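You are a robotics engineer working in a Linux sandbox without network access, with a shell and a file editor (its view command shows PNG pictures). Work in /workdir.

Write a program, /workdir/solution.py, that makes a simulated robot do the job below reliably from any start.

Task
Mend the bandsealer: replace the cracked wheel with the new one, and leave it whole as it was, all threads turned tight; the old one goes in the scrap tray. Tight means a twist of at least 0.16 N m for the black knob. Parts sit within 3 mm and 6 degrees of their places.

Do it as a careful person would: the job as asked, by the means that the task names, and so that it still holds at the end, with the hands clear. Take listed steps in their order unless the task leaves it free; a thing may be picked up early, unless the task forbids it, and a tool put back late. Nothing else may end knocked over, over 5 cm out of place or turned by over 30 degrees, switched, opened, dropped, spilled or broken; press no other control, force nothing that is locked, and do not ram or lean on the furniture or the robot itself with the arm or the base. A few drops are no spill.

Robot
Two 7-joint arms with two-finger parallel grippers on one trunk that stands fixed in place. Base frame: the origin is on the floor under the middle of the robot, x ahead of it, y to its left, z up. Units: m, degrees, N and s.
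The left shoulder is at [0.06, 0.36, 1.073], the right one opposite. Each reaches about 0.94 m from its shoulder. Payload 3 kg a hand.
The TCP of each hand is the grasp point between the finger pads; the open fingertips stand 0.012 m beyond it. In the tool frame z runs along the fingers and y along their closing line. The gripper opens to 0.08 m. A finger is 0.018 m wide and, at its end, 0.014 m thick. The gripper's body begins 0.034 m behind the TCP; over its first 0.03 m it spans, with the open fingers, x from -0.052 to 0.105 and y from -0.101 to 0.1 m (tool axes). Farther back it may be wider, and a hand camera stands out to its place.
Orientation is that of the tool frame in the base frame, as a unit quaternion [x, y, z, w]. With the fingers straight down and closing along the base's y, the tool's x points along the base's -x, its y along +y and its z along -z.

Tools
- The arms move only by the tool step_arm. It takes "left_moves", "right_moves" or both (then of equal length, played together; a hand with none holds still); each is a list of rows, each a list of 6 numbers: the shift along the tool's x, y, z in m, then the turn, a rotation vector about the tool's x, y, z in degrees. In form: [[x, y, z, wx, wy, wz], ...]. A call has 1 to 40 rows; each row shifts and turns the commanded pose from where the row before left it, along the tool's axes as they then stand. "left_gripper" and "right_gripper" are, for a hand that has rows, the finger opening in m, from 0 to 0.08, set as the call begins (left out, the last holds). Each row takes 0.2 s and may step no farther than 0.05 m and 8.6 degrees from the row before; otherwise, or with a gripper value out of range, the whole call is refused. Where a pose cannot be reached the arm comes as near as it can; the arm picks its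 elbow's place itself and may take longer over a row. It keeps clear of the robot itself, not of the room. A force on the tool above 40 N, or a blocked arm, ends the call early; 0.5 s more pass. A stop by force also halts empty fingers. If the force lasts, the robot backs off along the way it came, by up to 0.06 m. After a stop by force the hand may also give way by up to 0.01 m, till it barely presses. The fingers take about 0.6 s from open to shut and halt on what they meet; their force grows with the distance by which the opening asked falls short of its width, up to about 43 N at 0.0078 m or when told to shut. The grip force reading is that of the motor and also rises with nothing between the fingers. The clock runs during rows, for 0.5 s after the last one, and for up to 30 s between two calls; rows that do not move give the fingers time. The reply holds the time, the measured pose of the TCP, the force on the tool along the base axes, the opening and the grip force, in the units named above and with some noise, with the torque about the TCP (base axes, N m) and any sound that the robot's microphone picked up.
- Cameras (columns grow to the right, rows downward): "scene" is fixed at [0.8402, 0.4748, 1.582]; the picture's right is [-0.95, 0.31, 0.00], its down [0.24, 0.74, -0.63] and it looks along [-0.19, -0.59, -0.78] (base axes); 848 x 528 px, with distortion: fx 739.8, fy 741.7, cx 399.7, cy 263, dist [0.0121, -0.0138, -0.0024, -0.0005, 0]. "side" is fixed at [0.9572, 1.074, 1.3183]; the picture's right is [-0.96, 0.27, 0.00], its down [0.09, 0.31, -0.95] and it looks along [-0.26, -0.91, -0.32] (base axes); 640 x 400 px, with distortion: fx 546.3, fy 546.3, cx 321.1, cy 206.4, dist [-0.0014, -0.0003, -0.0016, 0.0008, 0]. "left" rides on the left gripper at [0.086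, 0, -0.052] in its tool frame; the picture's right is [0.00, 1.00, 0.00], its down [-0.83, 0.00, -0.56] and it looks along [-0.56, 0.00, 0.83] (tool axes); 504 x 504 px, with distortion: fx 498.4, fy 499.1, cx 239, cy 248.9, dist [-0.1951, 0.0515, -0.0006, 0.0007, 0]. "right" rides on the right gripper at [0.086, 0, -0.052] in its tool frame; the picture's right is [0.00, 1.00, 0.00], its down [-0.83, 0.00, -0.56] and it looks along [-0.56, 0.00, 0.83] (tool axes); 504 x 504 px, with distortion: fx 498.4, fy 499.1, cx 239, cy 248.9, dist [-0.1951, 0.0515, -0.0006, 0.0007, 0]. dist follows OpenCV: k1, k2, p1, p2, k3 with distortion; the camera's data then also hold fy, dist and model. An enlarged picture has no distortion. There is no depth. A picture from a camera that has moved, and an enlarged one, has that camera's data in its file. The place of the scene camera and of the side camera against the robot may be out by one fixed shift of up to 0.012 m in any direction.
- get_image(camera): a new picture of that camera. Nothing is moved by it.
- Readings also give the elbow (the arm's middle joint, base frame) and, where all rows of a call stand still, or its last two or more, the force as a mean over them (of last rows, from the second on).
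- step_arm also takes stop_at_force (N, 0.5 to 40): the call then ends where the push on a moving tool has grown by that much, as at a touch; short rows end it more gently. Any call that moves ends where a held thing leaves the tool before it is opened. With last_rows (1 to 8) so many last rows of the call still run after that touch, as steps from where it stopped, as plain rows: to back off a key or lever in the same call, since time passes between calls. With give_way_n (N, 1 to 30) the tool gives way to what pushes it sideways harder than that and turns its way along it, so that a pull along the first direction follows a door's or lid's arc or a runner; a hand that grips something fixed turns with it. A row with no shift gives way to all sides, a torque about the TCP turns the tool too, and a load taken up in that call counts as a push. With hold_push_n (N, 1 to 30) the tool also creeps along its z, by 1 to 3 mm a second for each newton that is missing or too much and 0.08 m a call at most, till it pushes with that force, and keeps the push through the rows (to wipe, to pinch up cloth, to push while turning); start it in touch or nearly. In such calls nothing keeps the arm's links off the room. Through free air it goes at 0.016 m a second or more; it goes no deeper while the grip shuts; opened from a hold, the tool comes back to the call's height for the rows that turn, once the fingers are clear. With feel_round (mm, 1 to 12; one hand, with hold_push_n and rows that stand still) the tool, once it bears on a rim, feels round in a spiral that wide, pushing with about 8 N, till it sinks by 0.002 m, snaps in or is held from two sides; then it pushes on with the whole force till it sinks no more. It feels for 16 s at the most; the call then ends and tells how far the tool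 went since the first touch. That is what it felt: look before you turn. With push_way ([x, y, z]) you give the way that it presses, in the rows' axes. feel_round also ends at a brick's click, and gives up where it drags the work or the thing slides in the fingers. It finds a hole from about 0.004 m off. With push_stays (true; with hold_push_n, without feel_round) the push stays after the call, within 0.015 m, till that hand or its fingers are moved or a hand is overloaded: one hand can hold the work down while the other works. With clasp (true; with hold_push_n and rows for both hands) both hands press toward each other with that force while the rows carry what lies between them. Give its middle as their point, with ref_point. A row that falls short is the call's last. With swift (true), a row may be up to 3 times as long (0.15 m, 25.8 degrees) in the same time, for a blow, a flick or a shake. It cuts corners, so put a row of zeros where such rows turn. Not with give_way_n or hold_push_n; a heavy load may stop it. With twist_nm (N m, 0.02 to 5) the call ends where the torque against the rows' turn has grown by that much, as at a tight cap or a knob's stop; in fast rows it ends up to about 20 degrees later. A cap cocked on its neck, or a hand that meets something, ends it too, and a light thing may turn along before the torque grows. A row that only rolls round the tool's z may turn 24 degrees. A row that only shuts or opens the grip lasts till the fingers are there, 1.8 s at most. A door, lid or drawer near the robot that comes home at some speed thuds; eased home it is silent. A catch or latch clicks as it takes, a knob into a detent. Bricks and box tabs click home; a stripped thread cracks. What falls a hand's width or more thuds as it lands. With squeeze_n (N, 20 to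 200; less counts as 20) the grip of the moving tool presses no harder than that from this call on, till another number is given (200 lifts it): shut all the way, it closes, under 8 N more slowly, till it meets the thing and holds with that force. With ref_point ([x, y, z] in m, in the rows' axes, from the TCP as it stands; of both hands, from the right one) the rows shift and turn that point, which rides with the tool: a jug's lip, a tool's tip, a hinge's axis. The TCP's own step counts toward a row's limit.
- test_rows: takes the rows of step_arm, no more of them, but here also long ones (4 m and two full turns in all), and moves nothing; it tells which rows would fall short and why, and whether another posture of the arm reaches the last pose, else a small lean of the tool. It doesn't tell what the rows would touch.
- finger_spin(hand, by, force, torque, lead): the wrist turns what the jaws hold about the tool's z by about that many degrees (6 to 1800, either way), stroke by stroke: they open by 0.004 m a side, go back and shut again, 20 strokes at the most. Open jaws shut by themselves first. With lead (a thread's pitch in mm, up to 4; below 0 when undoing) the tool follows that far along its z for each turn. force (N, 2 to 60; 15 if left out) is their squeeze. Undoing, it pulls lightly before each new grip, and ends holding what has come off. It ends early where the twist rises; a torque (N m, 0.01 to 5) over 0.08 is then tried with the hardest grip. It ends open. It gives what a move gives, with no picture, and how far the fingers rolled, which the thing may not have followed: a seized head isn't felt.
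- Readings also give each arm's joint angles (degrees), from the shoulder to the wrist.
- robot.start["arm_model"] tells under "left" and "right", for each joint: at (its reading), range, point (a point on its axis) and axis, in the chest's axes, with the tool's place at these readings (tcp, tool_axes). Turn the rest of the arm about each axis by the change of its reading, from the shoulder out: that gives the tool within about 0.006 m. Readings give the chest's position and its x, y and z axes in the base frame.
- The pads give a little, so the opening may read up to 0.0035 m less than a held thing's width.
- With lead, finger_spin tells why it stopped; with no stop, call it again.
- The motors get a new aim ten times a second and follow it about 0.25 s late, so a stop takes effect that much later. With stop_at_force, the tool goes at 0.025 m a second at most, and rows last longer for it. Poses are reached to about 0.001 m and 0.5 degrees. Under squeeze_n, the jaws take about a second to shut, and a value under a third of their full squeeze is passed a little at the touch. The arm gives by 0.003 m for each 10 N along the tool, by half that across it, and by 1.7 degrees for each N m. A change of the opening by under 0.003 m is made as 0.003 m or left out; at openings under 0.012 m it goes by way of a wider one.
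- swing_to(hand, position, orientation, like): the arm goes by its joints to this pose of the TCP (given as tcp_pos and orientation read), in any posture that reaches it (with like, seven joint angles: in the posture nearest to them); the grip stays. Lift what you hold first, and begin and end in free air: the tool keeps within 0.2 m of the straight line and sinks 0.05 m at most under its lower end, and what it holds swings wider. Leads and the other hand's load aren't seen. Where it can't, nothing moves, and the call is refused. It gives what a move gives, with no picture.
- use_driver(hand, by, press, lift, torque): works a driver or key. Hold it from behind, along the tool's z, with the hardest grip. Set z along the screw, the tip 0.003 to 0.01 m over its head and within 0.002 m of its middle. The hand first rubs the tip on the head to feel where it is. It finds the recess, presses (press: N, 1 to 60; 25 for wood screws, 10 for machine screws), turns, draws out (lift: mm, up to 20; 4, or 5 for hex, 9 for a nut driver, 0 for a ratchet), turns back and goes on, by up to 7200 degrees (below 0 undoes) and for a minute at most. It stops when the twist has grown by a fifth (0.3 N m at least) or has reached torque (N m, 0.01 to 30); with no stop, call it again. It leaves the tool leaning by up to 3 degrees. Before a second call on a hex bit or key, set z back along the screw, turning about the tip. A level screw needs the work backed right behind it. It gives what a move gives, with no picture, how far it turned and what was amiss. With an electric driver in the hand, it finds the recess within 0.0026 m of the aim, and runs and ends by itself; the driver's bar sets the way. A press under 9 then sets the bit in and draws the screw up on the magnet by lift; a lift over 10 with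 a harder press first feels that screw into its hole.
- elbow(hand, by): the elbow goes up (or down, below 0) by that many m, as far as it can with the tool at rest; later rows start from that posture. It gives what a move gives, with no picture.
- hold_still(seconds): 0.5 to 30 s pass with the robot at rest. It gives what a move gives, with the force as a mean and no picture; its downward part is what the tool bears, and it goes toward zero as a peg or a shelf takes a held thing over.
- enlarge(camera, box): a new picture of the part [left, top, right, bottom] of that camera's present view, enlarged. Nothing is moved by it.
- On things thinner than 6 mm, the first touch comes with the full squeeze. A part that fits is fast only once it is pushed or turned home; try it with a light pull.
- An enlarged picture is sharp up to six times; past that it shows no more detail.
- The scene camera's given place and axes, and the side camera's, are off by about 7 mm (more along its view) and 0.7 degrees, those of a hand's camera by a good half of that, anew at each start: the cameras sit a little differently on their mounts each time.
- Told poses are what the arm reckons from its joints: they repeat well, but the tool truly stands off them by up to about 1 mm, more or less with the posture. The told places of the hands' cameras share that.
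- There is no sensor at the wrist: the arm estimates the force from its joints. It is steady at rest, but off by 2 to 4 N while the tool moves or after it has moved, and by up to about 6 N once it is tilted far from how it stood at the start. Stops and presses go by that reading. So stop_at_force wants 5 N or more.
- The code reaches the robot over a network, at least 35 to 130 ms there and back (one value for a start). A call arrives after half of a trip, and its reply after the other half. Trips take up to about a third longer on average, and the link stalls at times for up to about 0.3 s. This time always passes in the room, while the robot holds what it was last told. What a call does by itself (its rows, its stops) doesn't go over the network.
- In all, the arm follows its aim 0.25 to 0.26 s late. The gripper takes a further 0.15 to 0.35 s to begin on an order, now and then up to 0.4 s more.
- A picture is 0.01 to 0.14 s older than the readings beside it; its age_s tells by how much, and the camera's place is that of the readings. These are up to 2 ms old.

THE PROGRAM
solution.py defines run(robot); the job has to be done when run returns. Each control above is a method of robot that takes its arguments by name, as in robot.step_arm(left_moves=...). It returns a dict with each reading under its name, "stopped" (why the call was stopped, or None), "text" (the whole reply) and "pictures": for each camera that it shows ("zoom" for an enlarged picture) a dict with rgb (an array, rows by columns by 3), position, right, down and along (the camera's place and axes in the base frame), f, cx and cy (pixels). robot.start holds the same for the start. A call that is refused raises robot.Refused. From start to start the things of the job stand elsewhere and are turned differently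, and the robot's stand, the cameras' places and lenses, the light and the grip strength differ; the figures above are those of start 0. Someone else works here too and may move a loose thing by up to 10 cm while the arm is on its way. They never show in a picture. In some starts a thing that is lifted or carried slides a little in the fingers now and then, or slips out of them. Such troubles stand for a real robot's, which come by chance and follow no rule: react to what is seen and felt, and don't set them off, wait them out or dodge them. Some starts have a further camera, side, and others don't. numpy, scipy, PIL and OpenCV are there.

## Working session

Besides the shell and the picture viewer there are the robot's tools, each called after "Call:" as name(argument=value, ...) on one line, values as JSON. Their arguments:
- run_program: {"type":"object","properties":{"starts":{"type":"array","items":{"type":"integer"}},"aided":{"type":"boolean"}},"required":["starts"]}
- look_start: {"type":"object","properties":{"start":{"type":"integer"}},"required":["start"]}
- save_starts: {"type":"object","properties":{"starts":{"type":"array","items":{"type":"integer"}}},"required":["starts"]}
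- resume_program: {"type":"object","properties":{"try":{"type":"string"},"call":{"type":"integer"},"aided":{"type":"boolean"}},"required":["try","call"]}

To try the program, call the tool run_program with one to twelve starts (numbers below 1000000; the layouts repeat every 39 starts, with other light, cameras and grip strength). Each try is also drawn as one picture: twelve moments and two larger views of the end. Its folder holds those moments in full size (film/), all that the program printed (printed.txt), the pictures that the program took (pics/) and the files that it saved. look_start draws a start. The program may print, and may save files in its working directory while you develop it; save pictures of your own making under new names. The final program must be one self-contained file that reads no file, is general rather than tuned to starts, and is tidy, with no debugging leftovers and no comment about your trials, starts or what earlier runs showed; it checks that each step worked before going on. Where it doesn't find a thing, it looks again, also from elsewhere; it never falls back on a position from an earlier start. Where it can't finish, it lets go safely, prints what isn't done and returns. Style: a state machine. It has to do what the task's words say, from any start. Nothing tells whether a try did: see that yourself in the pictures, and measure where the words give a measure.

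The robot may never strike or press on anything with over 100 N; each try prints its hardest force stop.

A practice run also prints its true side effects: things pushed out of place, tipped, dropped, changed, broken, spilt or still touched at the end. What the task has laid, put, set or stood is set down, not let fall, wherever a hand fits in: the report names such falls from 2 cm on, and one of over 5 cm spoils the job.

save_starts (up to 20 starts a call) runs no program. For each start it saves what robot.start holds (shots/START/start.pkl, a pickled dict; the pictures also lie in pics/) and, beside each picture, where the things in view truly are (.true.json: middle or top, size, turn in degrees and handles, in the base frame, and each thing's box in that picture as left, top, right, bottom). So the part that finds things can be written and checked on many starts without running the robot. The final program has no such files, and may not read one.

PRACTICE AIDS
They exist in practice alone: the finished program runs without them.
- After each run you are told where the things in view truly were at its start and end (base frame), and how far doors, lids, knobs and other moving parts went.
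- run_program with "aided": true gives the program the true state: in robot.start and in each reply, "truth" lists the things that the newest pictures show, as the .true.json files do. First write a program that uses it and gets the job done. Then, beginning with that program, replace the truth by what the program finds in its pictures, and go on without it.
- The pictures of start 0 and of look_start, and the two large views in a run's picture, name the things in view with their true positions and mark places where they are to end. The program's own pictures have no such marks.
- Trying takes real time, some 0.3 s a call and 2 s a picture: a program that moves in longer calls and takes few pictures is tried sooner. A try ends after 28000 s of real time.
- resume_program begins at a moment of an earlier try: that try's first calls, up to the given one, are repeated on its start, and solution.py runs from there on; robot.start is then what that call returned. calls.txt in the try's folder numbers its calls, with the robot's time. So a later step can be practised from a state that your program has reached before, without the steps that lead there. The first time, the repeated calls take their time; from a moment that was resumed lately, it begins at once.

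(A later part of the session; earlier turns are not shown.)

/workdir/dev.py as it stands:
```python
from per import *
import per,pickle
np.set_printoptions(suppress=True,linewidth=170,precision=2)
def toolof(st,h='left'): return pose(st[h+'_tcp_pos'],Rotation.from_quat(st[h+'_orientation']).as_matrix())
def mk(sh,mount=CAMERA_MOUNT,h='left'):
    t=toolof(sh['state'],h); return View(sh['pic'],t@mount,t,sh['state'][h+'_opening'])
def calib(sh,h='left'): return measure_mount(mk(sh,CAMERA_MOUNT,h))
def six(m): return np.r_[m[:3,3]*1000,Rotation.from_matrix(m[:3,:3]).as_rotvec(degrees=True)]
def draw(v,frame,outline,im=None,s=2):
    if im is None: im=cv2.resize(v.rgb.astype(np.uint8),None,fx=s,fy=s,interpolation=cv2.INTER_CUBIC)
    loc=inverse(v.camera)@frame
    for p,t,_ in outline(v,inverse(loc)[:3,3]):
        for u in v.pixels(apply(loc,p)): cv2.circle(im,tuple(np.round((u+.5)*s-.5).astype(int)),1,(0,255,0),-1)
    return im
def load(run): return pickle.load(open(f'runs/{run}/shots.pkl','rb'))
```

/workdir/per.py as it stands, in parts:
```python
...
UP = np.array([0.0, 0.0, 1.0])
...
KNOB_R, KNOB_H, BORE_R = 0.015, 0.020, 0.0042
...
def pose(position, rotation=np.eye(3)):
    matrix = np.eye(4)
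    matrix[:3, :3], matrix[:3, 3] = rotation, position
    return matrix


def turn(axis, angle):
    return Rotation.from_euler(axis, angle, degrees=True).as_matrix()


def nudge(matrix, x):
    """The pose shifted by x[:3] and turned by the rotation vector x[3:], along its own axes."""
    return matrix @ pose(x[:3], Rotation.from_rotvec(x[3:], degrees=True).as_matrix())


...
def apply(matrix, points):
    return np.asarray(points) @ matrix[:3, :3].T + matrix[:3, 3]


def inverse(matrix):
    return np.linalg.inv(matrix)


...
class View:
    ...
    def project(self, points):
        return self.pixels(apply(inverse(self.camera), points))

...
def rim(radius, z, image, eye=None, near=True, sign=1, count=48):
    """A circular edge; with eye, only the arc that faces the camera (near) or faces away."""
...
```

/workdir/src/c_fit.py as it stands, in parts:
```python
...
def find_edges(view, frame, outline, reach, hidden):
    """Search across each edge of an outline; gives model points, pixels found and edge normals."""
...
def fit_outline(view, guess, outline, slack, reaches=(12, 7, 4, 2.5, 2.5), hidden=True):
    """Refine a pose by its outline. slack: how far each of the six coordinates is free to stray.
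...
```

View /workdir/v/a.jpg

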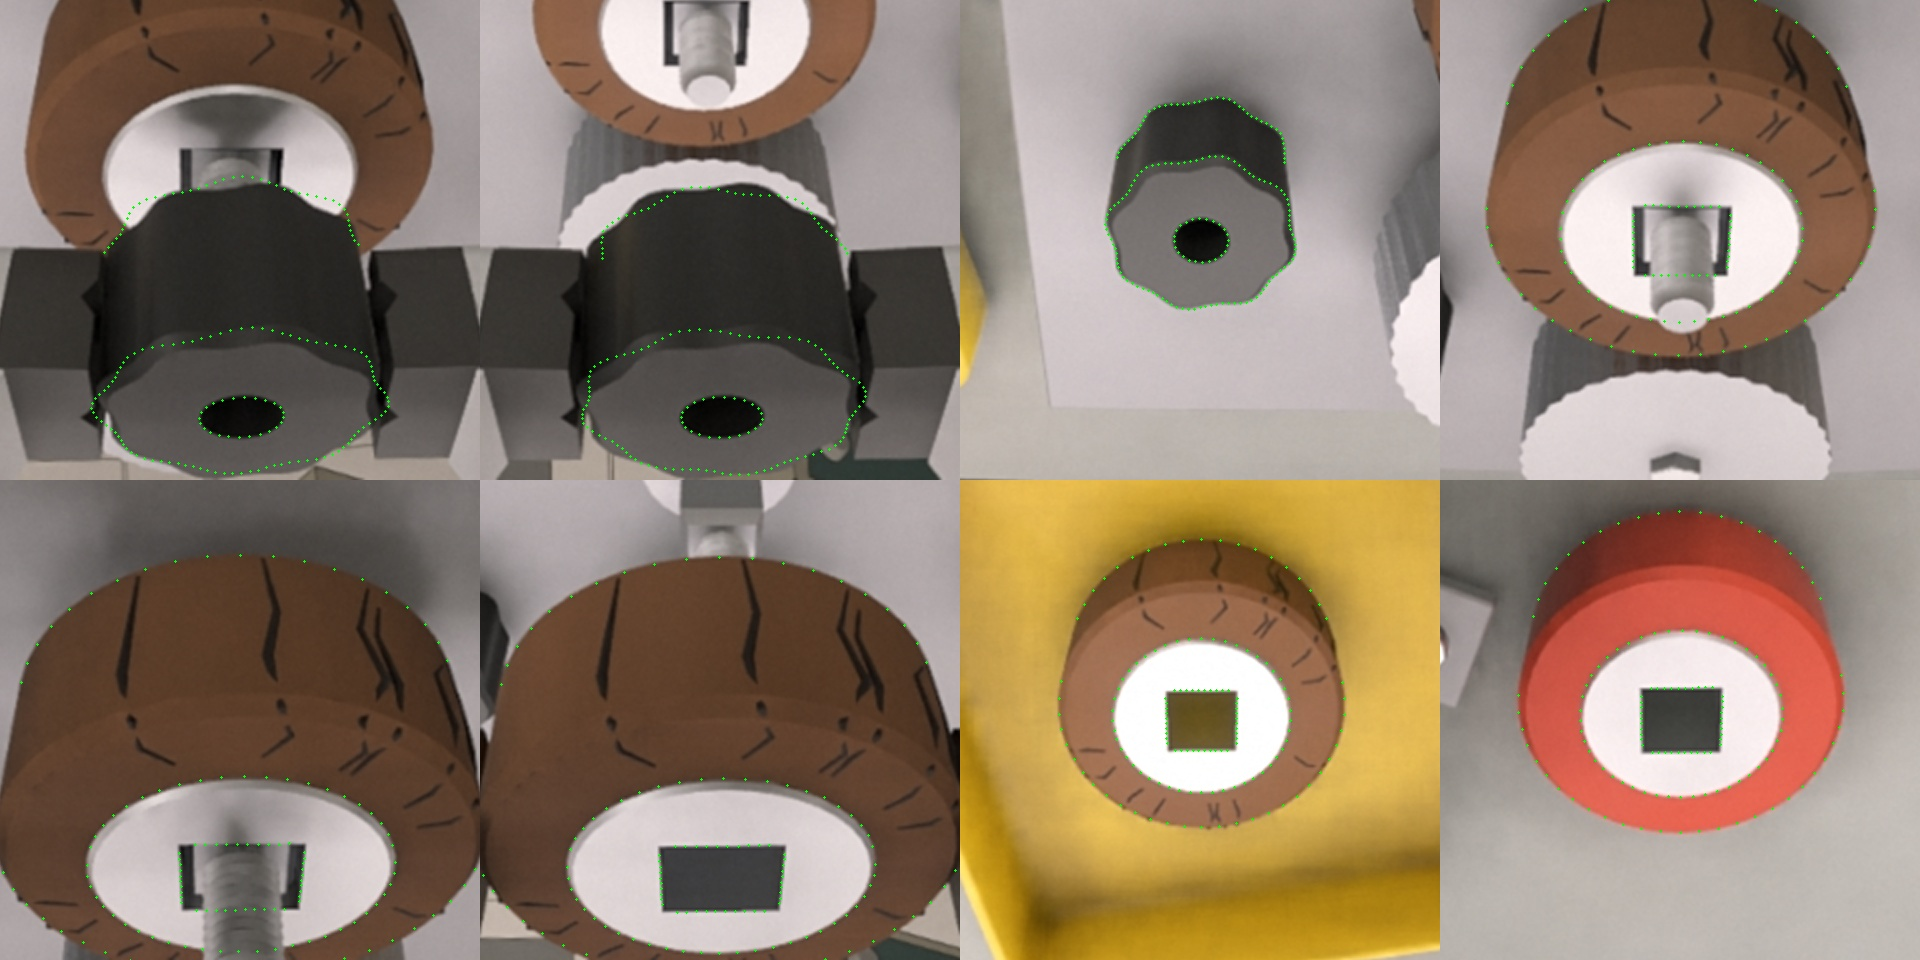

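```bash
cd /workdir; cat > t5.py <<'E'
from dev import *
S3=load('003_start1');S4=load('004_start1');S5=load('005_start1')
m=calib([s for s in S5 if 'box' not in s][-2])
def mko(P):
    R,a,b,ch,cz,br=P
    def outline(view,eye):
        shade=np.log(view.light+.05)
        def lobed(z,inset,near,sign):
            pts,to,im=rim(KNOB_R,z,shade,None if near is None else eye,near,sign,96)
            an=np.arctan2(pts[:,1],pts[:,0])
            pts[:,:2]*=((R-inset-a*(1-np.cos(8*an))-b*(1-np.cos(16*an)))/KNOB_R)[:,None]
            return pts,to,im
        return [rim(br,0,shade,count=24),lobed(-cz,0,False,1),lobed(cz-KNOB_H,0,True,1),lobed(0,ch,True,-1),lobed(-cz,0,True,-1)]
    return outline
z=[s for s in S3 if 'box' in s and s['cam']=='left'][0]
data=[(mk(z,m),[.552,.169,.856],-135)]
for sh in (S4[0],S4[1],S4[7],S4[8],S5[1]):
    t=[t for t in sh['truth'] if t['name']=='black knob'][0]
    data.append((mk(sh,m),np.array(t['centre'])+UP*.01,t['yaw']))
P=np.array([.015,.0006,0,.001,.001,.0042])
F=[fit_outline(v,pose(p,turn('z',y+22.5)),mko(P),[.003]*3+[3,3,10],(12,7,4,2.5))[0] for v,p,y in data]
for it in range(4):
    obs=[]
    for (v,_,_),f in zip(data,F):
        eye=inverse(inverse(v.camera)@f)[:3,3]
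        for k,e in enumerate(mko(P)(v,eye)):
            p,px,n,tr=find_edges(v,f,lambda v,eye:[e],2.5*v.focal[0]/498,True)
            obs.append((v,f,k,p,px,n))
    def model(P,k,p):
        R,a,b,ch,cz,br=P;an=np.arctan2(p[:,1],p[:,0])
        r=R-a*(1-np.cos(8*an))-b*(1-np.cos(16*an))
        r,zz=[(br+0*r,0),(r,-cz),(r,cz-KNOB_H),(r-ch,0),(r,-cz)][k]
        return np.stack([r*np.cos(an),r*np.sin(an),zz+0*r],1)
    def res(x,split=False):
        r=[]
        for j,(v,f,k,p,px,n) in enumerate(obs):
            i=j//5;g=nudge(f,x[6+6*i:12+6*i]*[1,1,1,3000,3000,3000])
            r.append(((v.project(apply(g,model(x[:6],k,p)))-px)*n).sum(1)*498/v.focal[0])
        return r if split else np.concatenate(r)
    o=least_squares(res,np.r_[P,np.zeros(6*len(F))],loss='cauchy',f_scale=.4,x_scale=1e-3);P=o.x[:6]
    F=[nudge(f,o.x[6+6*i:12+6*i]*[1,1,1,3000,3000,3000]) for i,f in enumerate(F)]
    print(P*1000,np.median(abs(o.fun)))
rr=res(o.x,True)
for i,((v,p,y),f) in enumerate(zip(data,F)):
    print(six(inverse(pose(p,turn('z',y)))@f),(inverse(v.tool)@f)[:3,3]*1000,['%.2f(%d)'%(np.median(abs(r)),len(r)) for r in rr[5*i:5*i+5]])
E
python3 t5.py
```

```text
[14.79  0.59 -0.    1.2   1.09  4.08] 0.18297037959677842
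[14.79  0.59 -0.    1.2   1.1   4.08] 0.18547260262300166
[14.8   0.59 -0.    1.2   1.09  4.08] 0.1872212765702363
[14.79  0.59 -0.    1.2   1.1   4.08] 0.1848996344322015
[-1.07 -0.11  2.15  0.14 -0.01 22.47] [-0.07  0.59 48.45] ['0.49(24)', '0.10(48)', '0.14(42)', '0.08(42)', '0.08(35)']
[-0.79 -0.37  1.81  0.81 -0.13 22.4 ] [ 0.49 -0.19 -6.11] ['0.16(24)', '0.52(46)', '0.34(36)', '0.15(41)', '0.18(34)']
[-0.83 -4.32  4.19 -1.38  0.02 22.39] [ 4.5   0.06 -9.01] ['0.27(24)', '0.31(19)', '1.40(32)', '0.38(30)', '0.34(26)']
[-0.88 -0.63  0.91  1.   -0.27 22.32] [ 0.75  0.26 -6.52] ['0.24(24)', '0.55(26)', '0.27(38)', '0.19(31)', '0.17(27)']
[-0.6  -0.69  1.25  1.14 -0.2  22.62] [ 0.78  0.26 -6.56] ['0.30(24)', '0.61(20)', '0.11(39)', '0.20(31)', '0.16(27)']
[ 0.12 -0.13  1.35  0.56 -0.33 22.7 ] [ 1.76 -4.87 61.77] ['0.24(24)', '0.11(54)', '0.09(42)', '0.20(42)', '0.14(36)']
```

```bash
cd /workdir; ls; ls runs; cat src/a_head.py src/b_view.py
```

```text
cal1.py
cal2.py
cal2t.py
cal3.py
cal4.py
col.py
d26.npy
d26t.npy
dev.py
geo.py
lib0.py
m.py
mont.py
per.py
pics
runs
shots
solution.py
src
start0
summ.py
t1.py
t2.py
t3.py
t4.py
t5.py
tab.py
v
003_start1
004_start1
005_start1
006_start1
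007_start26
"""Mend the band sealer: swap its cracked pressure wheel for the new one.

The job is a state machine (class Job). Parts are found by colour and then measured by fitting
their outlines in the hand cameras' pictures. Each grasp is chosen for reach and clearance.
Lengths are in m, angles in degrees. A part's pose is a 4x4 matrix at the middle of its top face.
"""
from functools import cached_property

import cv2
import numpy as np
from scipy.ndimage import gaussian_filter1d, map_coordinates
from scipy.optimize import least_squares
from scipy.spatial.transform import Rotation

UP = np.array([0.0, 0.0, 1.0])
HANDS = ("left", "right")

# The parts.
WHEEL_R, WHEEL_H, HUB_R, HUB_H, HOLE_HALF = 0.026, 0.024, 0.016, 0.001, 0.0063
KNOB_R, KNOB_H, BORE_R = 0.015, 0.020, 0.0042
TRAY_SIZE, TRAY_H, TRAY_FLOOR = (0.11, 0.13), 0.03, 0.004

# The sealer's frame: on the shaft, level with the seated wheel's top; y points to the drive wheel.
DECK_Z, BENCH_Z, STUD_TOP = -0.030, -0.096, 0.013
DRIVE_WHEEL = np.array([0.0, 0.0537, -0.001])
HEATERS = np.array([[x, y, -0.010] for x in (-0.09, -0.11) for y in (0.013, 0.041)])
PULLEYS = np.array([[x, y, -0.007] for x in (-0.065, -0.135) for y in (0.0125, 0.0405)])
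BARE_DECK = np.array([[x, y, DECK_Z] for x in (-0.08, -0.12) for y in (-0.025, 0.085)])

# The hand camera in the tool frame: columns are the picture's right, down and along, and its place.
CAMERA_MOUNT = np.array([[0, -0.8264, -0.563, 0.086], [1, 0, 0, 0], [0, -0.563, 0.8264, -0.052], [0, 0, 0, 1]])


# ------------------------------------------------------------------------------------------ poses

def pose(position, rotation=np.eye(3)):
    matrix = np.eye(4)
    matrix[:3, :3], matrix[:3, 3] = rotation, position
    return matrix


def turn(axis, angle):
    return Rotation.from_euler(axis, angle, degrees=True).as_matrix()


def nudge(matrix, x):
    """The pose shifted by x[:3] and turned by the rotation vector x[3:], along its own axes."""
    return matrix @ pose(x[:3], Rotation.from_rotvec(x[3:], degrees=True).as_matrix())


def raised(matrix, height):
    return pose(height * UP) @ matrix


def apply(matrix, points):
    return np.asarray(points) @ matrix[:3, :3].T + matrix[:3, 3]


def inverse(matrix):
    return np.linalg.inv(matrix)


def yaw_of(matrix):
    """Heading of a pose, read from its y axis, which stays level when a tool leans."""
    return np.degrees(np.arctan2(-matrix[0, 1], matrix[1, 1]))


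def tilt_of(matrix):
    return np.degrees(np.arccos(np.clip(matrix[2, 2], -1, 1)))


def wrap(angle, period=360.0):
    return (angle + period / 2) % period - period / 2


def tool_pose(position, yaw, lean=0.0):
    """Fingers down, the camera facing along yaw; a positive lean tips the fingers that way too."""
    return pose(position, turn("z", yaw) @ turn("y", 180 - lean))


def apart(a, b):
    """Distance and angle between two poses."""
    angle = Rotation.from_matrix(a[:3, :3].T @ b[:3, :3]).magnitude()
    return np.linalg.norm(a[:3, 3] - b[:3, 3]), np.degrees(angle)


# --------------------------------------------------------------------------------------- pictures

class View:
    """A picture with its camera. For a hand camera, tool and opening tell where the fingers are."""

    def __init__(self, picture, camera=None, tool=None, opening=None):
        axes = np.stack([picture["right"], picture["down"], picture["along"]], 1)
        self.camera = pose(picture["position"], axes) if camera is None else camera
        self.tool, self.opening = tool, opening
        self.rgb = np.asarray(picture["rgb"], np.float32)
        self.size = np.array(self.rgb.shape[1::-1])
        self.focal = np.array([picture["f"], picture.get("fy", picture["f"])])
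        self.middle = np.array([picture["cx"], picture["cy"]])
        self.dist = np.array(picture.get("dist", np.zeros(5)), float)

    def pixels(self, local):
        """Pixels of points given in the camera's own frame."""
        depth = np.maximum(local[..., 2], 1e-3)
        x, y = np.clip(local[..., 0] / depth, -2, 2), np.clip(local[..., 1] / depth, -2, 2)
        k1, k2, p1, p2, k3 = self.dist
        r2 = x * x + y * y
        gain = 1 + r2 * (k1 + r2 * (k2 + r2 * k3))
        bent = [x * gain + 2 * p1 * x * y + p2 * (r2 + 2 * x * x), y * gain + p1 * (r2 + 2 * y * y) + 2 * p2 * x * y]
        return np.stack(bent, -1) * self.focal + self.middle

    def project(self, points):
        return self.pixels(apply(inverse(self.camera), points))

    def read(self, image, points):
        """Values of an image at a 2-D array of points; 0 outside the picture."""
        uv = self.project(points).astype(np.float32)
        return cv2.remap(image.astype(np.float32), uv[..., 0], uv[..., 1], cv2.INTER_LINEAR)

    @cached_property
    def balanced(self):
        """The picture scaled so that its pale surfaces are a neutral 1."""
        sample = self.rgb[::4, ::4].reshape(-1, 3)
        high = sample.max(1)
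        pale = sample[(high - sample.min(1) < 0.3 * high) & (high < 250)]
        if len(pale) < 100:
            return self.rgb / max(high.mean(), 1.0)
        return self.rgb / np.median(pale[pale.max(1) >= np.percentile(pale.max(1), 40)], 0)

    @cached_property
    def light(self):
        return self.balanced.mean(2)

    @cached_property
    def colourless(self):
        """Falls with the red, brown or yellow in a pixel, whatever its brightness."""
        red, blue = self.balanced[..., 0], self.balanced[..., 2]
        return (blue - red) / (blue + red + 0.1)

    @cached_property
    def clear(self):
        """Mask of the pixels that the hand's own fingers do not cover."""
        mask = np.ones(self.rgb.shape[:2], np.uint8)
        if self.tool is not None:
            for side in (-1, 1):
                corners = [[x, side * (self.opening / 2 + y), z] for x in (-0.011, 0.011)
                           for y, z in ((-0.001, 0.013), (0.016, 0.013), (-0.001, -0.03), (0.03, -0.02))]
                hull = cv2.convexHull(self.project(apply(self.tool, corners)).astype(np.int32))
                cv2.fillConvexPoly(mask, hull, 0)
        return mask > 0

    @cached_property
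    def colours(self):
        hue, sat, value = cv2.split(cv2.cvtColor(cv2.GaussianBlur(self.balanced, (0, 0), 0.7), cv2.COLOR_RGB2HSV))
        hue = wrap(hue)
        masks = {"red": (hue > -15) & (hue < 14) & (sat > 0.4) & (value > 0.3),
                 "brown": (hue > 14) & (hue < 33) & (sat > 0.28) & (value > 0.2) & (value < 1.0),
                 "yellow": (hue > 36) & (hue < 62) & (sat > 0.38) & (value > 0.3),
                 "pale": (sat < 0.25) & (value > 0.7),
                 "dark": (sat < 0.3) & (value < 0.62) | (value < 0.2)}
        return {name: mask & self.clear for name, mask in masks.items()}


class Plan:
    """A square grid of places around a point, onto which pictures are laid as if seen from above."""

    def __init__(self, middle, half, cell=0.002):
        self.cell = cell
        steps = np.arange(-half, half + cell / 2, cell)
        self.xy = np.stack(np.meshgrid(middle[0] + steps, middle[1] + steps), -1)

    def at(self, z):
        return np.dstack([self.xy, np.full(self.xy.shape[:2], z)])

    def offsets(self, reach):
        steps = np.arange(-round(reach / self.cell), round(reach / self.cell) + 1) * self.cell
        return np.meshgrid(steps, steps)

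    def ring_mean(self, image, inner, outer):
        radius = np.hypot(*self.offsets(outer))
        kernel = ((radius >= inner) & (radius <= outer)).astype(np.float32)
        return cv2.filter2D(image, -1, kernel / kernel.sum(), borderType=cv2.BORDER_CONSTANT)

    def peaks(self, score, z, least, count=4):
        """The best separate places of a score map, as (score, point)."""
        score, found = score.copy(), []
        while len(found) < count and score.max() >= least:
            index = np.unravel_index(score.argmax(), score.shape)
            found.append((float(score[index]), np.append(self.xy[index], z)))
            score[np.linalg.norm(self.xy - self.xy[index], axis=2) < 0.025] = -np.inf
        return found


def spot_sealer(view, plan, z):
    """Candidates (score, pose) for the sealer: a brown wheel with the drive wheel and heaters by it."""
    colours, found = view.colours, []
    yaws = np.arange(-180, 180, 2.0)
    metal = np.vstack([circle(0.014, 0, 4) + DRIVE_WHEEL, PULLEYS, BARE_DECK])
    brown = plan.ring_mean(view.read(colours["brown"], plan.at(z - 0.006)), 0.017, 0.025)
    for share, point in plan.peaks(brown, z, 0.3):
        frames = [pose(point, turn("z", yaw)) for yaw in yaws]
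        yellow = view.read(colours["yellow"], np.array([apply(f, HEATERS) for f in frames])).mean(1)
        pale = view.read(colours["pale"], np.array([apply(f, metal) for f in frames])).mean(1)
        score = share * gaussian_filter1d(yellow * pale ** 2, 2, mode="wrap")
        found.append((score.max(), frames[score.argmax()]))
    return [item for item in found if item[0] > 0.12]


def spot_wheel(view, plan, z, colour):
    """Candidates (score, point) for a wheel whose top lies at z: coloured tyre, pale hub, dark hole."""
    top = plan.at(z)
    pale = view.read(view.colours["pale"], top)
    tyre = plan.ring_mean(view.read(view.colours[colour], top), 0.018, 0.024)
    hub, hole = plan.ring_mean(pale, 0.009, 0.014), 1 - plan.ring_mean(pale, 0, 0.004)
    return plan.peaks(tyre * (0.3 + 0.7 * hub) * (0.6 + 0.4 * hole), z, 0.25)


def spot_knob(view, plan, z):
    """Candidates (score, point) for the knob with its top at z: a lone dark post."""
    dark = view.colours["dark"]
    post = np.minimum(view.read(dark, plan.at(z - 0.002)), view.read(dark, plan.at(z - KNOB_H + 0.002)))
    return plan.peaks(plan.ring_mean(post, 0, 0.013) - plan.ring_mean(post, 0.018, 0.024), z, 0.45)


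def spot_tray(view, plan, bench):
    """The best (score, pose) for the tray; what the hand or its load hides counts neither way."""
    known = view.clear & ~view.colours["brown"]
    votes = np.where(view.colours["yellow"], 1.0, -1.0) * known
    solid = np.minimum(view.read(votes, plan.at(bench + 0.003)), view.read(votes, plan.at(bench + TRAY_H - 0.002)))
    x, y = plan.offsets(0.09)
    best = (0.0, None)
    for yaw in np.arange(0, 180, 3.0):
        c, s = np.cos(np.radians(yaw)), np.sin(np.radians(yaw))
        kernel = ((abs(c * x + s * y) < TRAY_SIZE[0] / 2) & (abs(c * y - s * x) < TRAY_SIZE[1] / 2)).astype(np.float32)
        score = cv2.filter2D(solid, -1, kernel / kernel.sum(), borderType=cv2.BORDER_CONSTANT)
        for value, point in plan.peaks(score, bench, best[0], 1):
            best = (value, pose(point, turn("z", yaw)))
    return best
```

```bash
cd /workdir; cat src/c_fit.py; echo ------; cat lib0.py; echo ------; cat dev.py; echo -----; cat tab.py; cat m.py
```

```text
# ----------------------------------------------------------------------------------- outline fits
# An outline is a list of edges (points, towards, image): the image rises across the edge in the
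# direction "towards". All are given in the frame of the thing that they belong to.

def circle(radius, z, count=48):
    angles = np.linspace(0, 2 * np.pi, count, endpoint=False)
    return np.stack([radius * np.cos(angles), radius * np.sin(angles), np.full(count, float(z))], 1)


def line(a, b, towards, image, count=10):
    return np.linspace(a, b, count), np.tile(np.asarray(towards, float), (count, 1)), image


def rim(radius, z, image, eye=None, near=True, sign=1, count=48):
    """A circular edge; with eye, only the arc that faces the camera (near) or faces away."""
    points, outward = circle(radius, z, count), circle(1.0, 0, count)
    if eye is None:
        return points, sign * outward, image
    facing = ((eye - points) * outward).sum(1) * (1 if near else -1)
    order = np.roll(np.arange(count), -facing.argmin())
    order = order[facing[order] > 0]
    return points[order], sign * outward[order], image


def wheel_outline(view, eye):
    edges = []
    for radius, top, foot, sign in ((HUB_R, -0.0002, -HUB_H, -1), (WHEEL_R, -0.0025, 0.0025 - WHEEL_H, 1)):
        edges += [rim(radius, foot, view.colourless, eye, True, sign), rim(radius, top, view.colourless, eye, False, sign)]
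    for quarter in range(4):
        out, along = turn("z", 90 * quarter)[:, :2].T
        edges.append(line(HOLE_HALF * (out - 0.75 * along), HOLE_HALF * (out + 0.75 * along), out, view.light))
    return edges


def knob_outline(view, eye):
    def lobed(z, inset, near, sign):
        points, towards, image = rim(1.0 * KNOB_R, z, shade, eye, near, sign, 96)
        angle = np.arctan2(points[:, 1], points[:, 0])
        points[:, :2] *= (1 - (inset + LOBE * (1 - np.cos(8 * angle))) / KNOB_R)[:, None]
        return points, towards, image

    shade = np.log(view.light + 0.05)
    return [rim(BORE_R, 0, shade, count=24), lobed(-KNOB_CHAMFER, 0, False, 1), lobed(KNOB_CHAMFER - KNOB_H, 0, True, 1),
            lobed(-KNOB_CHAMFER, 0, True, -1)]


LOBE, KNOB_CHAMFER = 0.0006, 0.001


def drive_wheel_outline(view, eye):
    points, towards, image = rim(0.0257, 0, view.light, eye - DRIVE_WHEEL, sign=-1)
    return [rim(0.0257, 0, view.light, sign=-1, count=72)]


def finger_outline(view, eye):
    """The edges of the dark finger pads, in the frame of the camera on its nominal mount."""
    half, top, tip, thick, edges = 0.0086, -0.00613, 0.00948, 0.0094, []
    for side in (-1, 1):
        near, far, outer = (side * (view.opening / 2 + y) for y in (0.0025, thick - 0.002, thick))
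        edges += [line([half, outer, top + 0.002], [half, outer, tip - 0.003], [0, side, 0], view.light),
                  line([half, near, top], [half, far, top], [-1, 0, 0], view.light),
                  line([half - 0.0005, near, tip], [half - 0.0005, far, tip], [1, 0, 1], view.light)]
    return [(apply(inverse(CAMERA_MOUNT), points), towards @ CAMERA_MOUNT[:3, :3], image)
            for points, towards, image in edges]


def find_edges(view, frame, outline, reach, hidden):
    """Search across each edge of an outline; gives model points, pixels found and edge normals."""
    local = inverse(view.camera) @ frame
    steps = np.arange(-reach, reach + 0.01, 0.25)
    found, tried = [], 0
    for points, towards, image in outline(view, inverse(local)[:3, 3]):
        if len(points) < 3:
            continue
        uv = view.pixels(apply(local, points))
        tangent = np.gradient(uv, axis=0)
        normal = tangent[:, ::-1] * [1, -1] / (np.linalg.norm(tangent, axis=1, keepdims=True) + 1e-9)
        normal *= np.sign(((view.pixels(apply(local, points + 1e-4 * towards)) - uv) * normal).sum(1))[:, None]
        across = uv[:, None] + steps[:, None] * normal[:, None]
        profile = map_coordinates(image, [across[..., 1], across[..., 0]], order=1, mode="nearest")
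        slope = gaussian_filter1d(profile, 3 + reach / 4, axis=1, order=1, mode="nearest") / 0.25
        peak = (slope * (1 - 0.5 * (steps / reach) ** 2)).argmax(1)
        inner, row = np.clip(peak, 1, len(steps) - 2), np.arange(len(uv))
        before, at, after = slope[row, inner - 1], slope[row, inner], slope[row, inner + 1]
        offset = steps[inner] + 0.25 * np.clip(0.5 * (before - after) / np.minimum(before - 2 * at + after, -1e-9), -2, 2)
        seen = (uv > 3).all(1) & (uv < view.size - 4).all(1)
        if hidden:
            seen[seen] = view.clear[uv[seen, 1].astype(int), uv[seen, 0].astype(int)]
        good = seen & (peak == inner) & (at > 0.008)
        tried += seen.sum()
        found.append((points[good], (uv + offset[:, None] * normal)[good], normal[good]))
    return (*(np.concatenate(column) for column in zip(*found)), tried)


def fit_outline(view, guess, outline, slack, reaches=(12, 7, 4, 2.5, 2.5), hidden=True):
    """Refine a pose by its outline. slack: how far each of the six coordinates is free to stray.

    Gives the pose and the share of the visible outline that was found where the pose puts it.
    """
    x, slack, to_camera = np.zeros(6), np.asarray(slack, float), inverse(view.camera)
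    for reach in reaches:
        points, pixels, normals, tried = find_edges(view, nudge(guess, x * slack), outline, reach, hidden)
        if len(points) < 20:
            return guess, 0.0

        def misses(x):
            return ((view.pixels(apply(to_camera @ nudge(guess, x * slack), points)) - pixels) * normals).sum(1)

        def residuals(x):
            return np.append(np.arcsinh(misses(x) / (0.15 * reach)), x)

        x = least_squares(residuals, x, loss="soft_l1", f_scale=1.0, max_nfev=15).x
    return nudge(guess, x * slack), float((abs(misses(x)) < 1.0).sum() / tried)


def measure_mount(view):
    """The hand camera's true place on the tool, from where it sees the fingers; None if unclear."""
    points, towards, _ = zip(*finger_outline(view, None))
    points, towards = np.concatenate(points), np.concatenate(towards)
    across, deep = np.arange(-0.010, 0.0101, 0.001), np.arange(-0.02, 0.0201, 0.001)
    shifts = np.stack(np.meshgrid(across, across, deep), -1).reshape(-1, 1, 3)
    shade = cv2.GaussianBlur(np.log(view.light + 0.05), (0, 0), 1.5)

    def shade_at(step):
        uv = view.pixels(points + shifts + step * towards).astype(np.float32)
        return cv2.remap(shade, uv[..., 0], uv[..., 1], cv2.INTER_LINEAR, borderMode=cv2.BORDER_REPLICATE)

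    contrast = np.clip(shade_at(0.001) - shade_at(-0.001), -0.5, 0.5).sum(1)
    guess = view.camera @ pose(shifts[contrast.argmax(), 0])
    seen, share = fit_outline(view, guess, finger_outline, [0.003] * 3 + [0.01, 0.01, 0.3], (8, 4, 2.5, 2.5), False)
    return CAMERA_MOUNT @ inverse(seen) @ view.camera if share > 0.8 else None
------
import numpy as np, cv2, pickle
from scipy.spatial.transform import Rotation as Rot
def down(yaw, lean=0.0):
    R=Rot.from_euler('z',yaw,degrees=True)*Rot.from_euler('y',-lean,degrees=True)*Rot.from_quat([0,1,0,0])
    return R.as_matrix()
class X:
    def __init__(s,robot):
        s.r=robot; s.last=robot.start; s.n=0; s.shots=[]
    def pose(s,h):
        return np.array(s.last[h+'_tcp_pos']),Rot.from_quat(s.last[h+'_orientation']).as_matrix()
    def call(s,name,show=True,**k):
        r=getattr(s.r,name)(**k)
        if 'left_tcp_pos' in r or 'right_tcp_pos' in r: s.last={**s.last,**r}
        if show:
            h=getattr(s,'h','left')
            extra=[l for l in r['text'].split('\n') if not l.startswith(('left_','right_','chest','time','left joints','right joints','stops so','stopped'))]
            print(name[:6],*[f'{a[-7:]}={b}' for a,b in k.items() if 'moves' not in a],'t',r.get('time'),*[r.get(h+'_'+q) for q in ('tcp_pos','orientation','ft_force','moment','opening','grip_force')],'q7',(r.get(h+'_joint angles') or [0])[-1],(r['stopped'] or '')[:110],extra or '')
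        return r
    def rows(s,h,p,R,step=0.04,turn=8.0):
        p0,R0=s.pose(h)
        w=Rot.from_matrix(R0.T@R).as_rotvec()
        n=int(max(1,np.ceil(np.linalg.norm(p-p0)/step),np.ceil(np.degrees(np.linalg.norm(w))/turn)))
        rows=[];Rk=R0
        for i in range(n):
            rows.append([*map(float,Rk.T@(p-p0)/n),*map(float,np.degrees(w)/n)])
            Rk=Rk@Rot.from_rotvec(w/n).as_matrix()
        return rows
    def go(s,h,p,R,grip=None,step=0.04,turn=8.0,**k):
        s.h=h
        rows=s.rows(h,np.array(p,float),R,step,turn)
        k[h+'_moves']=rows
        if grip is not None: k[h+'_gripper']=grip
        return s.call('step_arm',**k)
    def grip(s,h,w,**k):
        s.h=h
        return s.call('step_arm',**{h+'_moves':[[0]*6],h+'_gripper':w},**k)
    def pic(s,cam,tag=''):
        r=s.call('get_image',show=False,camera=cam)
        p=r['pictures'][cam]
        s.shots.append(dict(tag=tag,cam=cam,pic=p,state={k:v for k,v in s.last.items() if k not in('pictures','arm_model')},truth=r.get('truth')))
        return p
    def zoom(s,cam,box,tag=''):
        r=s.call('enlarge',show=False,camera=cam,box=[int(b) for b in box])
        p=r['pictures']['zoom']
        s.shots.append(dict(tag=tag,cam=cam,box=box,pic=p,state={k:v for k,v in s.last.items() if k not in('pictures','arm_model')},truth=r.get('truth')))
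        return p
    def save(s,name='shots.pkl'):
        pickle.dump(s.shots,open(name,'wb'))
def proj(c,P):
    d=np.asarray(P,float)-c['position']
    x=d@c['right']/(d@c['along']);y=d@c['down']/(d@c['along'])
    k1,k2,p1,p2,k3=c.get('dist',[0]*5)
    r2=x*x+y*y;g=1+k1*r2+k2*r2*r2+k3*r2**3
    return np.stack([c['cx']+c['f']*(x*g+2*p1*x*y+p2*(r2+2*x*x)),c['cy']+c.get('fy',c['f'])*(y*g+p1*(r2+2*y*y)+2*p2*x*y)],-1)
def truth(r,name):
    for t in r['truth']:
        if t['name']==name: return t
------
from per import *
import per,pickle
np.set_printoptions(suppress=True,linewidth=170,precision=2)
def toolof(st,h='left'): return pose(st[h+'_tcp_pos'],Rotation.from_quat(st[h+'_orientation']).as_matrix())
def mk(sh,mount=CAMERA_MOUNT,h='left'):
    t=toolof(sh['state'],h); return View(sh['pic'],t@mount,t,sh['state'][h+'_opening'])
def calib(sh,h='left'): return measure_mount(mk(sh,CAMERA_MOUNT,h))
def six(m): return np.r_[m[:3,3]*1000,Rotation.from_matrix(m[:3,:3]).as_rotvec(degrees=True)]
def draw(v,frame,outline,im=None,s=2):
    if im is None: im=cv2.resize(v.rgb.astype(np.uint8),None,fx=s,fy=s,interpolation=cv2.INTER_CUBIC)
    loc=inverse(v.camera)@frame
    for p,t,_ in outline(v,inverse(loc)[:3,3]):
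        for u in v.pixels(apply(loc,p)): cv2.circle(im,tuple(np.round((u+.5)*s-.5).astype(int)),1,(0,255,0),-1)
    return im
def load(run): return pickle.load(open(f'runs/{run}/shots.pkl','rb'))
-----
import pickle,json,glob,os
import numpy as np
def things(i):
    T={}
    for f in glob.glob(f'shots/{i}/pics/*.true.json'):
        for t in json.load(open(f))['things']: T[t['name']]=t
    return T
if __name__=='__main__':
  for i in range(39):
    T=things(i)
    K=np.array(T['cracked wheel']['centre'][:2]);a=np.radians(T['cracked wheel']['yaw'])
    ex=np.array([np.cos(a),np.sin(a)]);ey=np.array([-ex[1],ex[0]])
    def loc(n):
        if n not in T: return '       -             '
        d=np.array(T[n]['centre'][:2])-K
        return '%6.3f %6.3f %5.0f  '%(d@ex,d@ey,(T[n]['yaw']-T['cracked wheel']['yaw']+180)%360-180)
    def dist(n):
        if n not in T: return '   -     -  '
        p=np.array(T[n]['centre'][:2])
        return '%.3f %.3f '%(np.linalg.norm(p-[.06,.36]),np.linalg.norm(p-[.06,-.36]))
    s=pickle.load(open(f'shots/{i}/start.pkl','rb'));c=s['pictures']['left']
    print('%2d'%i,'%5.0f'%T['cracked wheel']['yaw'],'new',loc('new wheel'),'tray',loc('scrap tray'),'leaf',loc('band sealer leaflet'),'| K',dist('black knob'),'N',dist('new wheel'),'T',dist('scrap tray'),c['cx'],c['cy'],c['dist'][0])
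import sys,cv2,numpy as np
# m.py out cols size files...
out,cols,size=sys.argv[1],int(sys.argv[2]),int(sys.argv[3])
T=[]
for f in sys.argv[4:]:
    im=cv2.imread(f); s=size/max(im.shape[:2])
    im=cv2.resize(im,None,fx=s,fy=s,interpolation=cv2.INTER_AREA if s<1 else cv2.INTER_CUBIC)
    t=np.zeros((size,size,3),np.uint8); t[:im.shape[0],:im.shape[1]]=im[:size,:size]
    cv2.putText(t,f.split('/')[-1][:-4],(3,14),0,0.5,(0,255,255),1)
    T.append(t)
while len(T)%cols:T.append(np.zeros_like(T[0]))
cv2.imwrite(out,np.vstack([np.hstack(T[i:i+cols]) for i in range(0,len(T),cols)]),[1,90])
```

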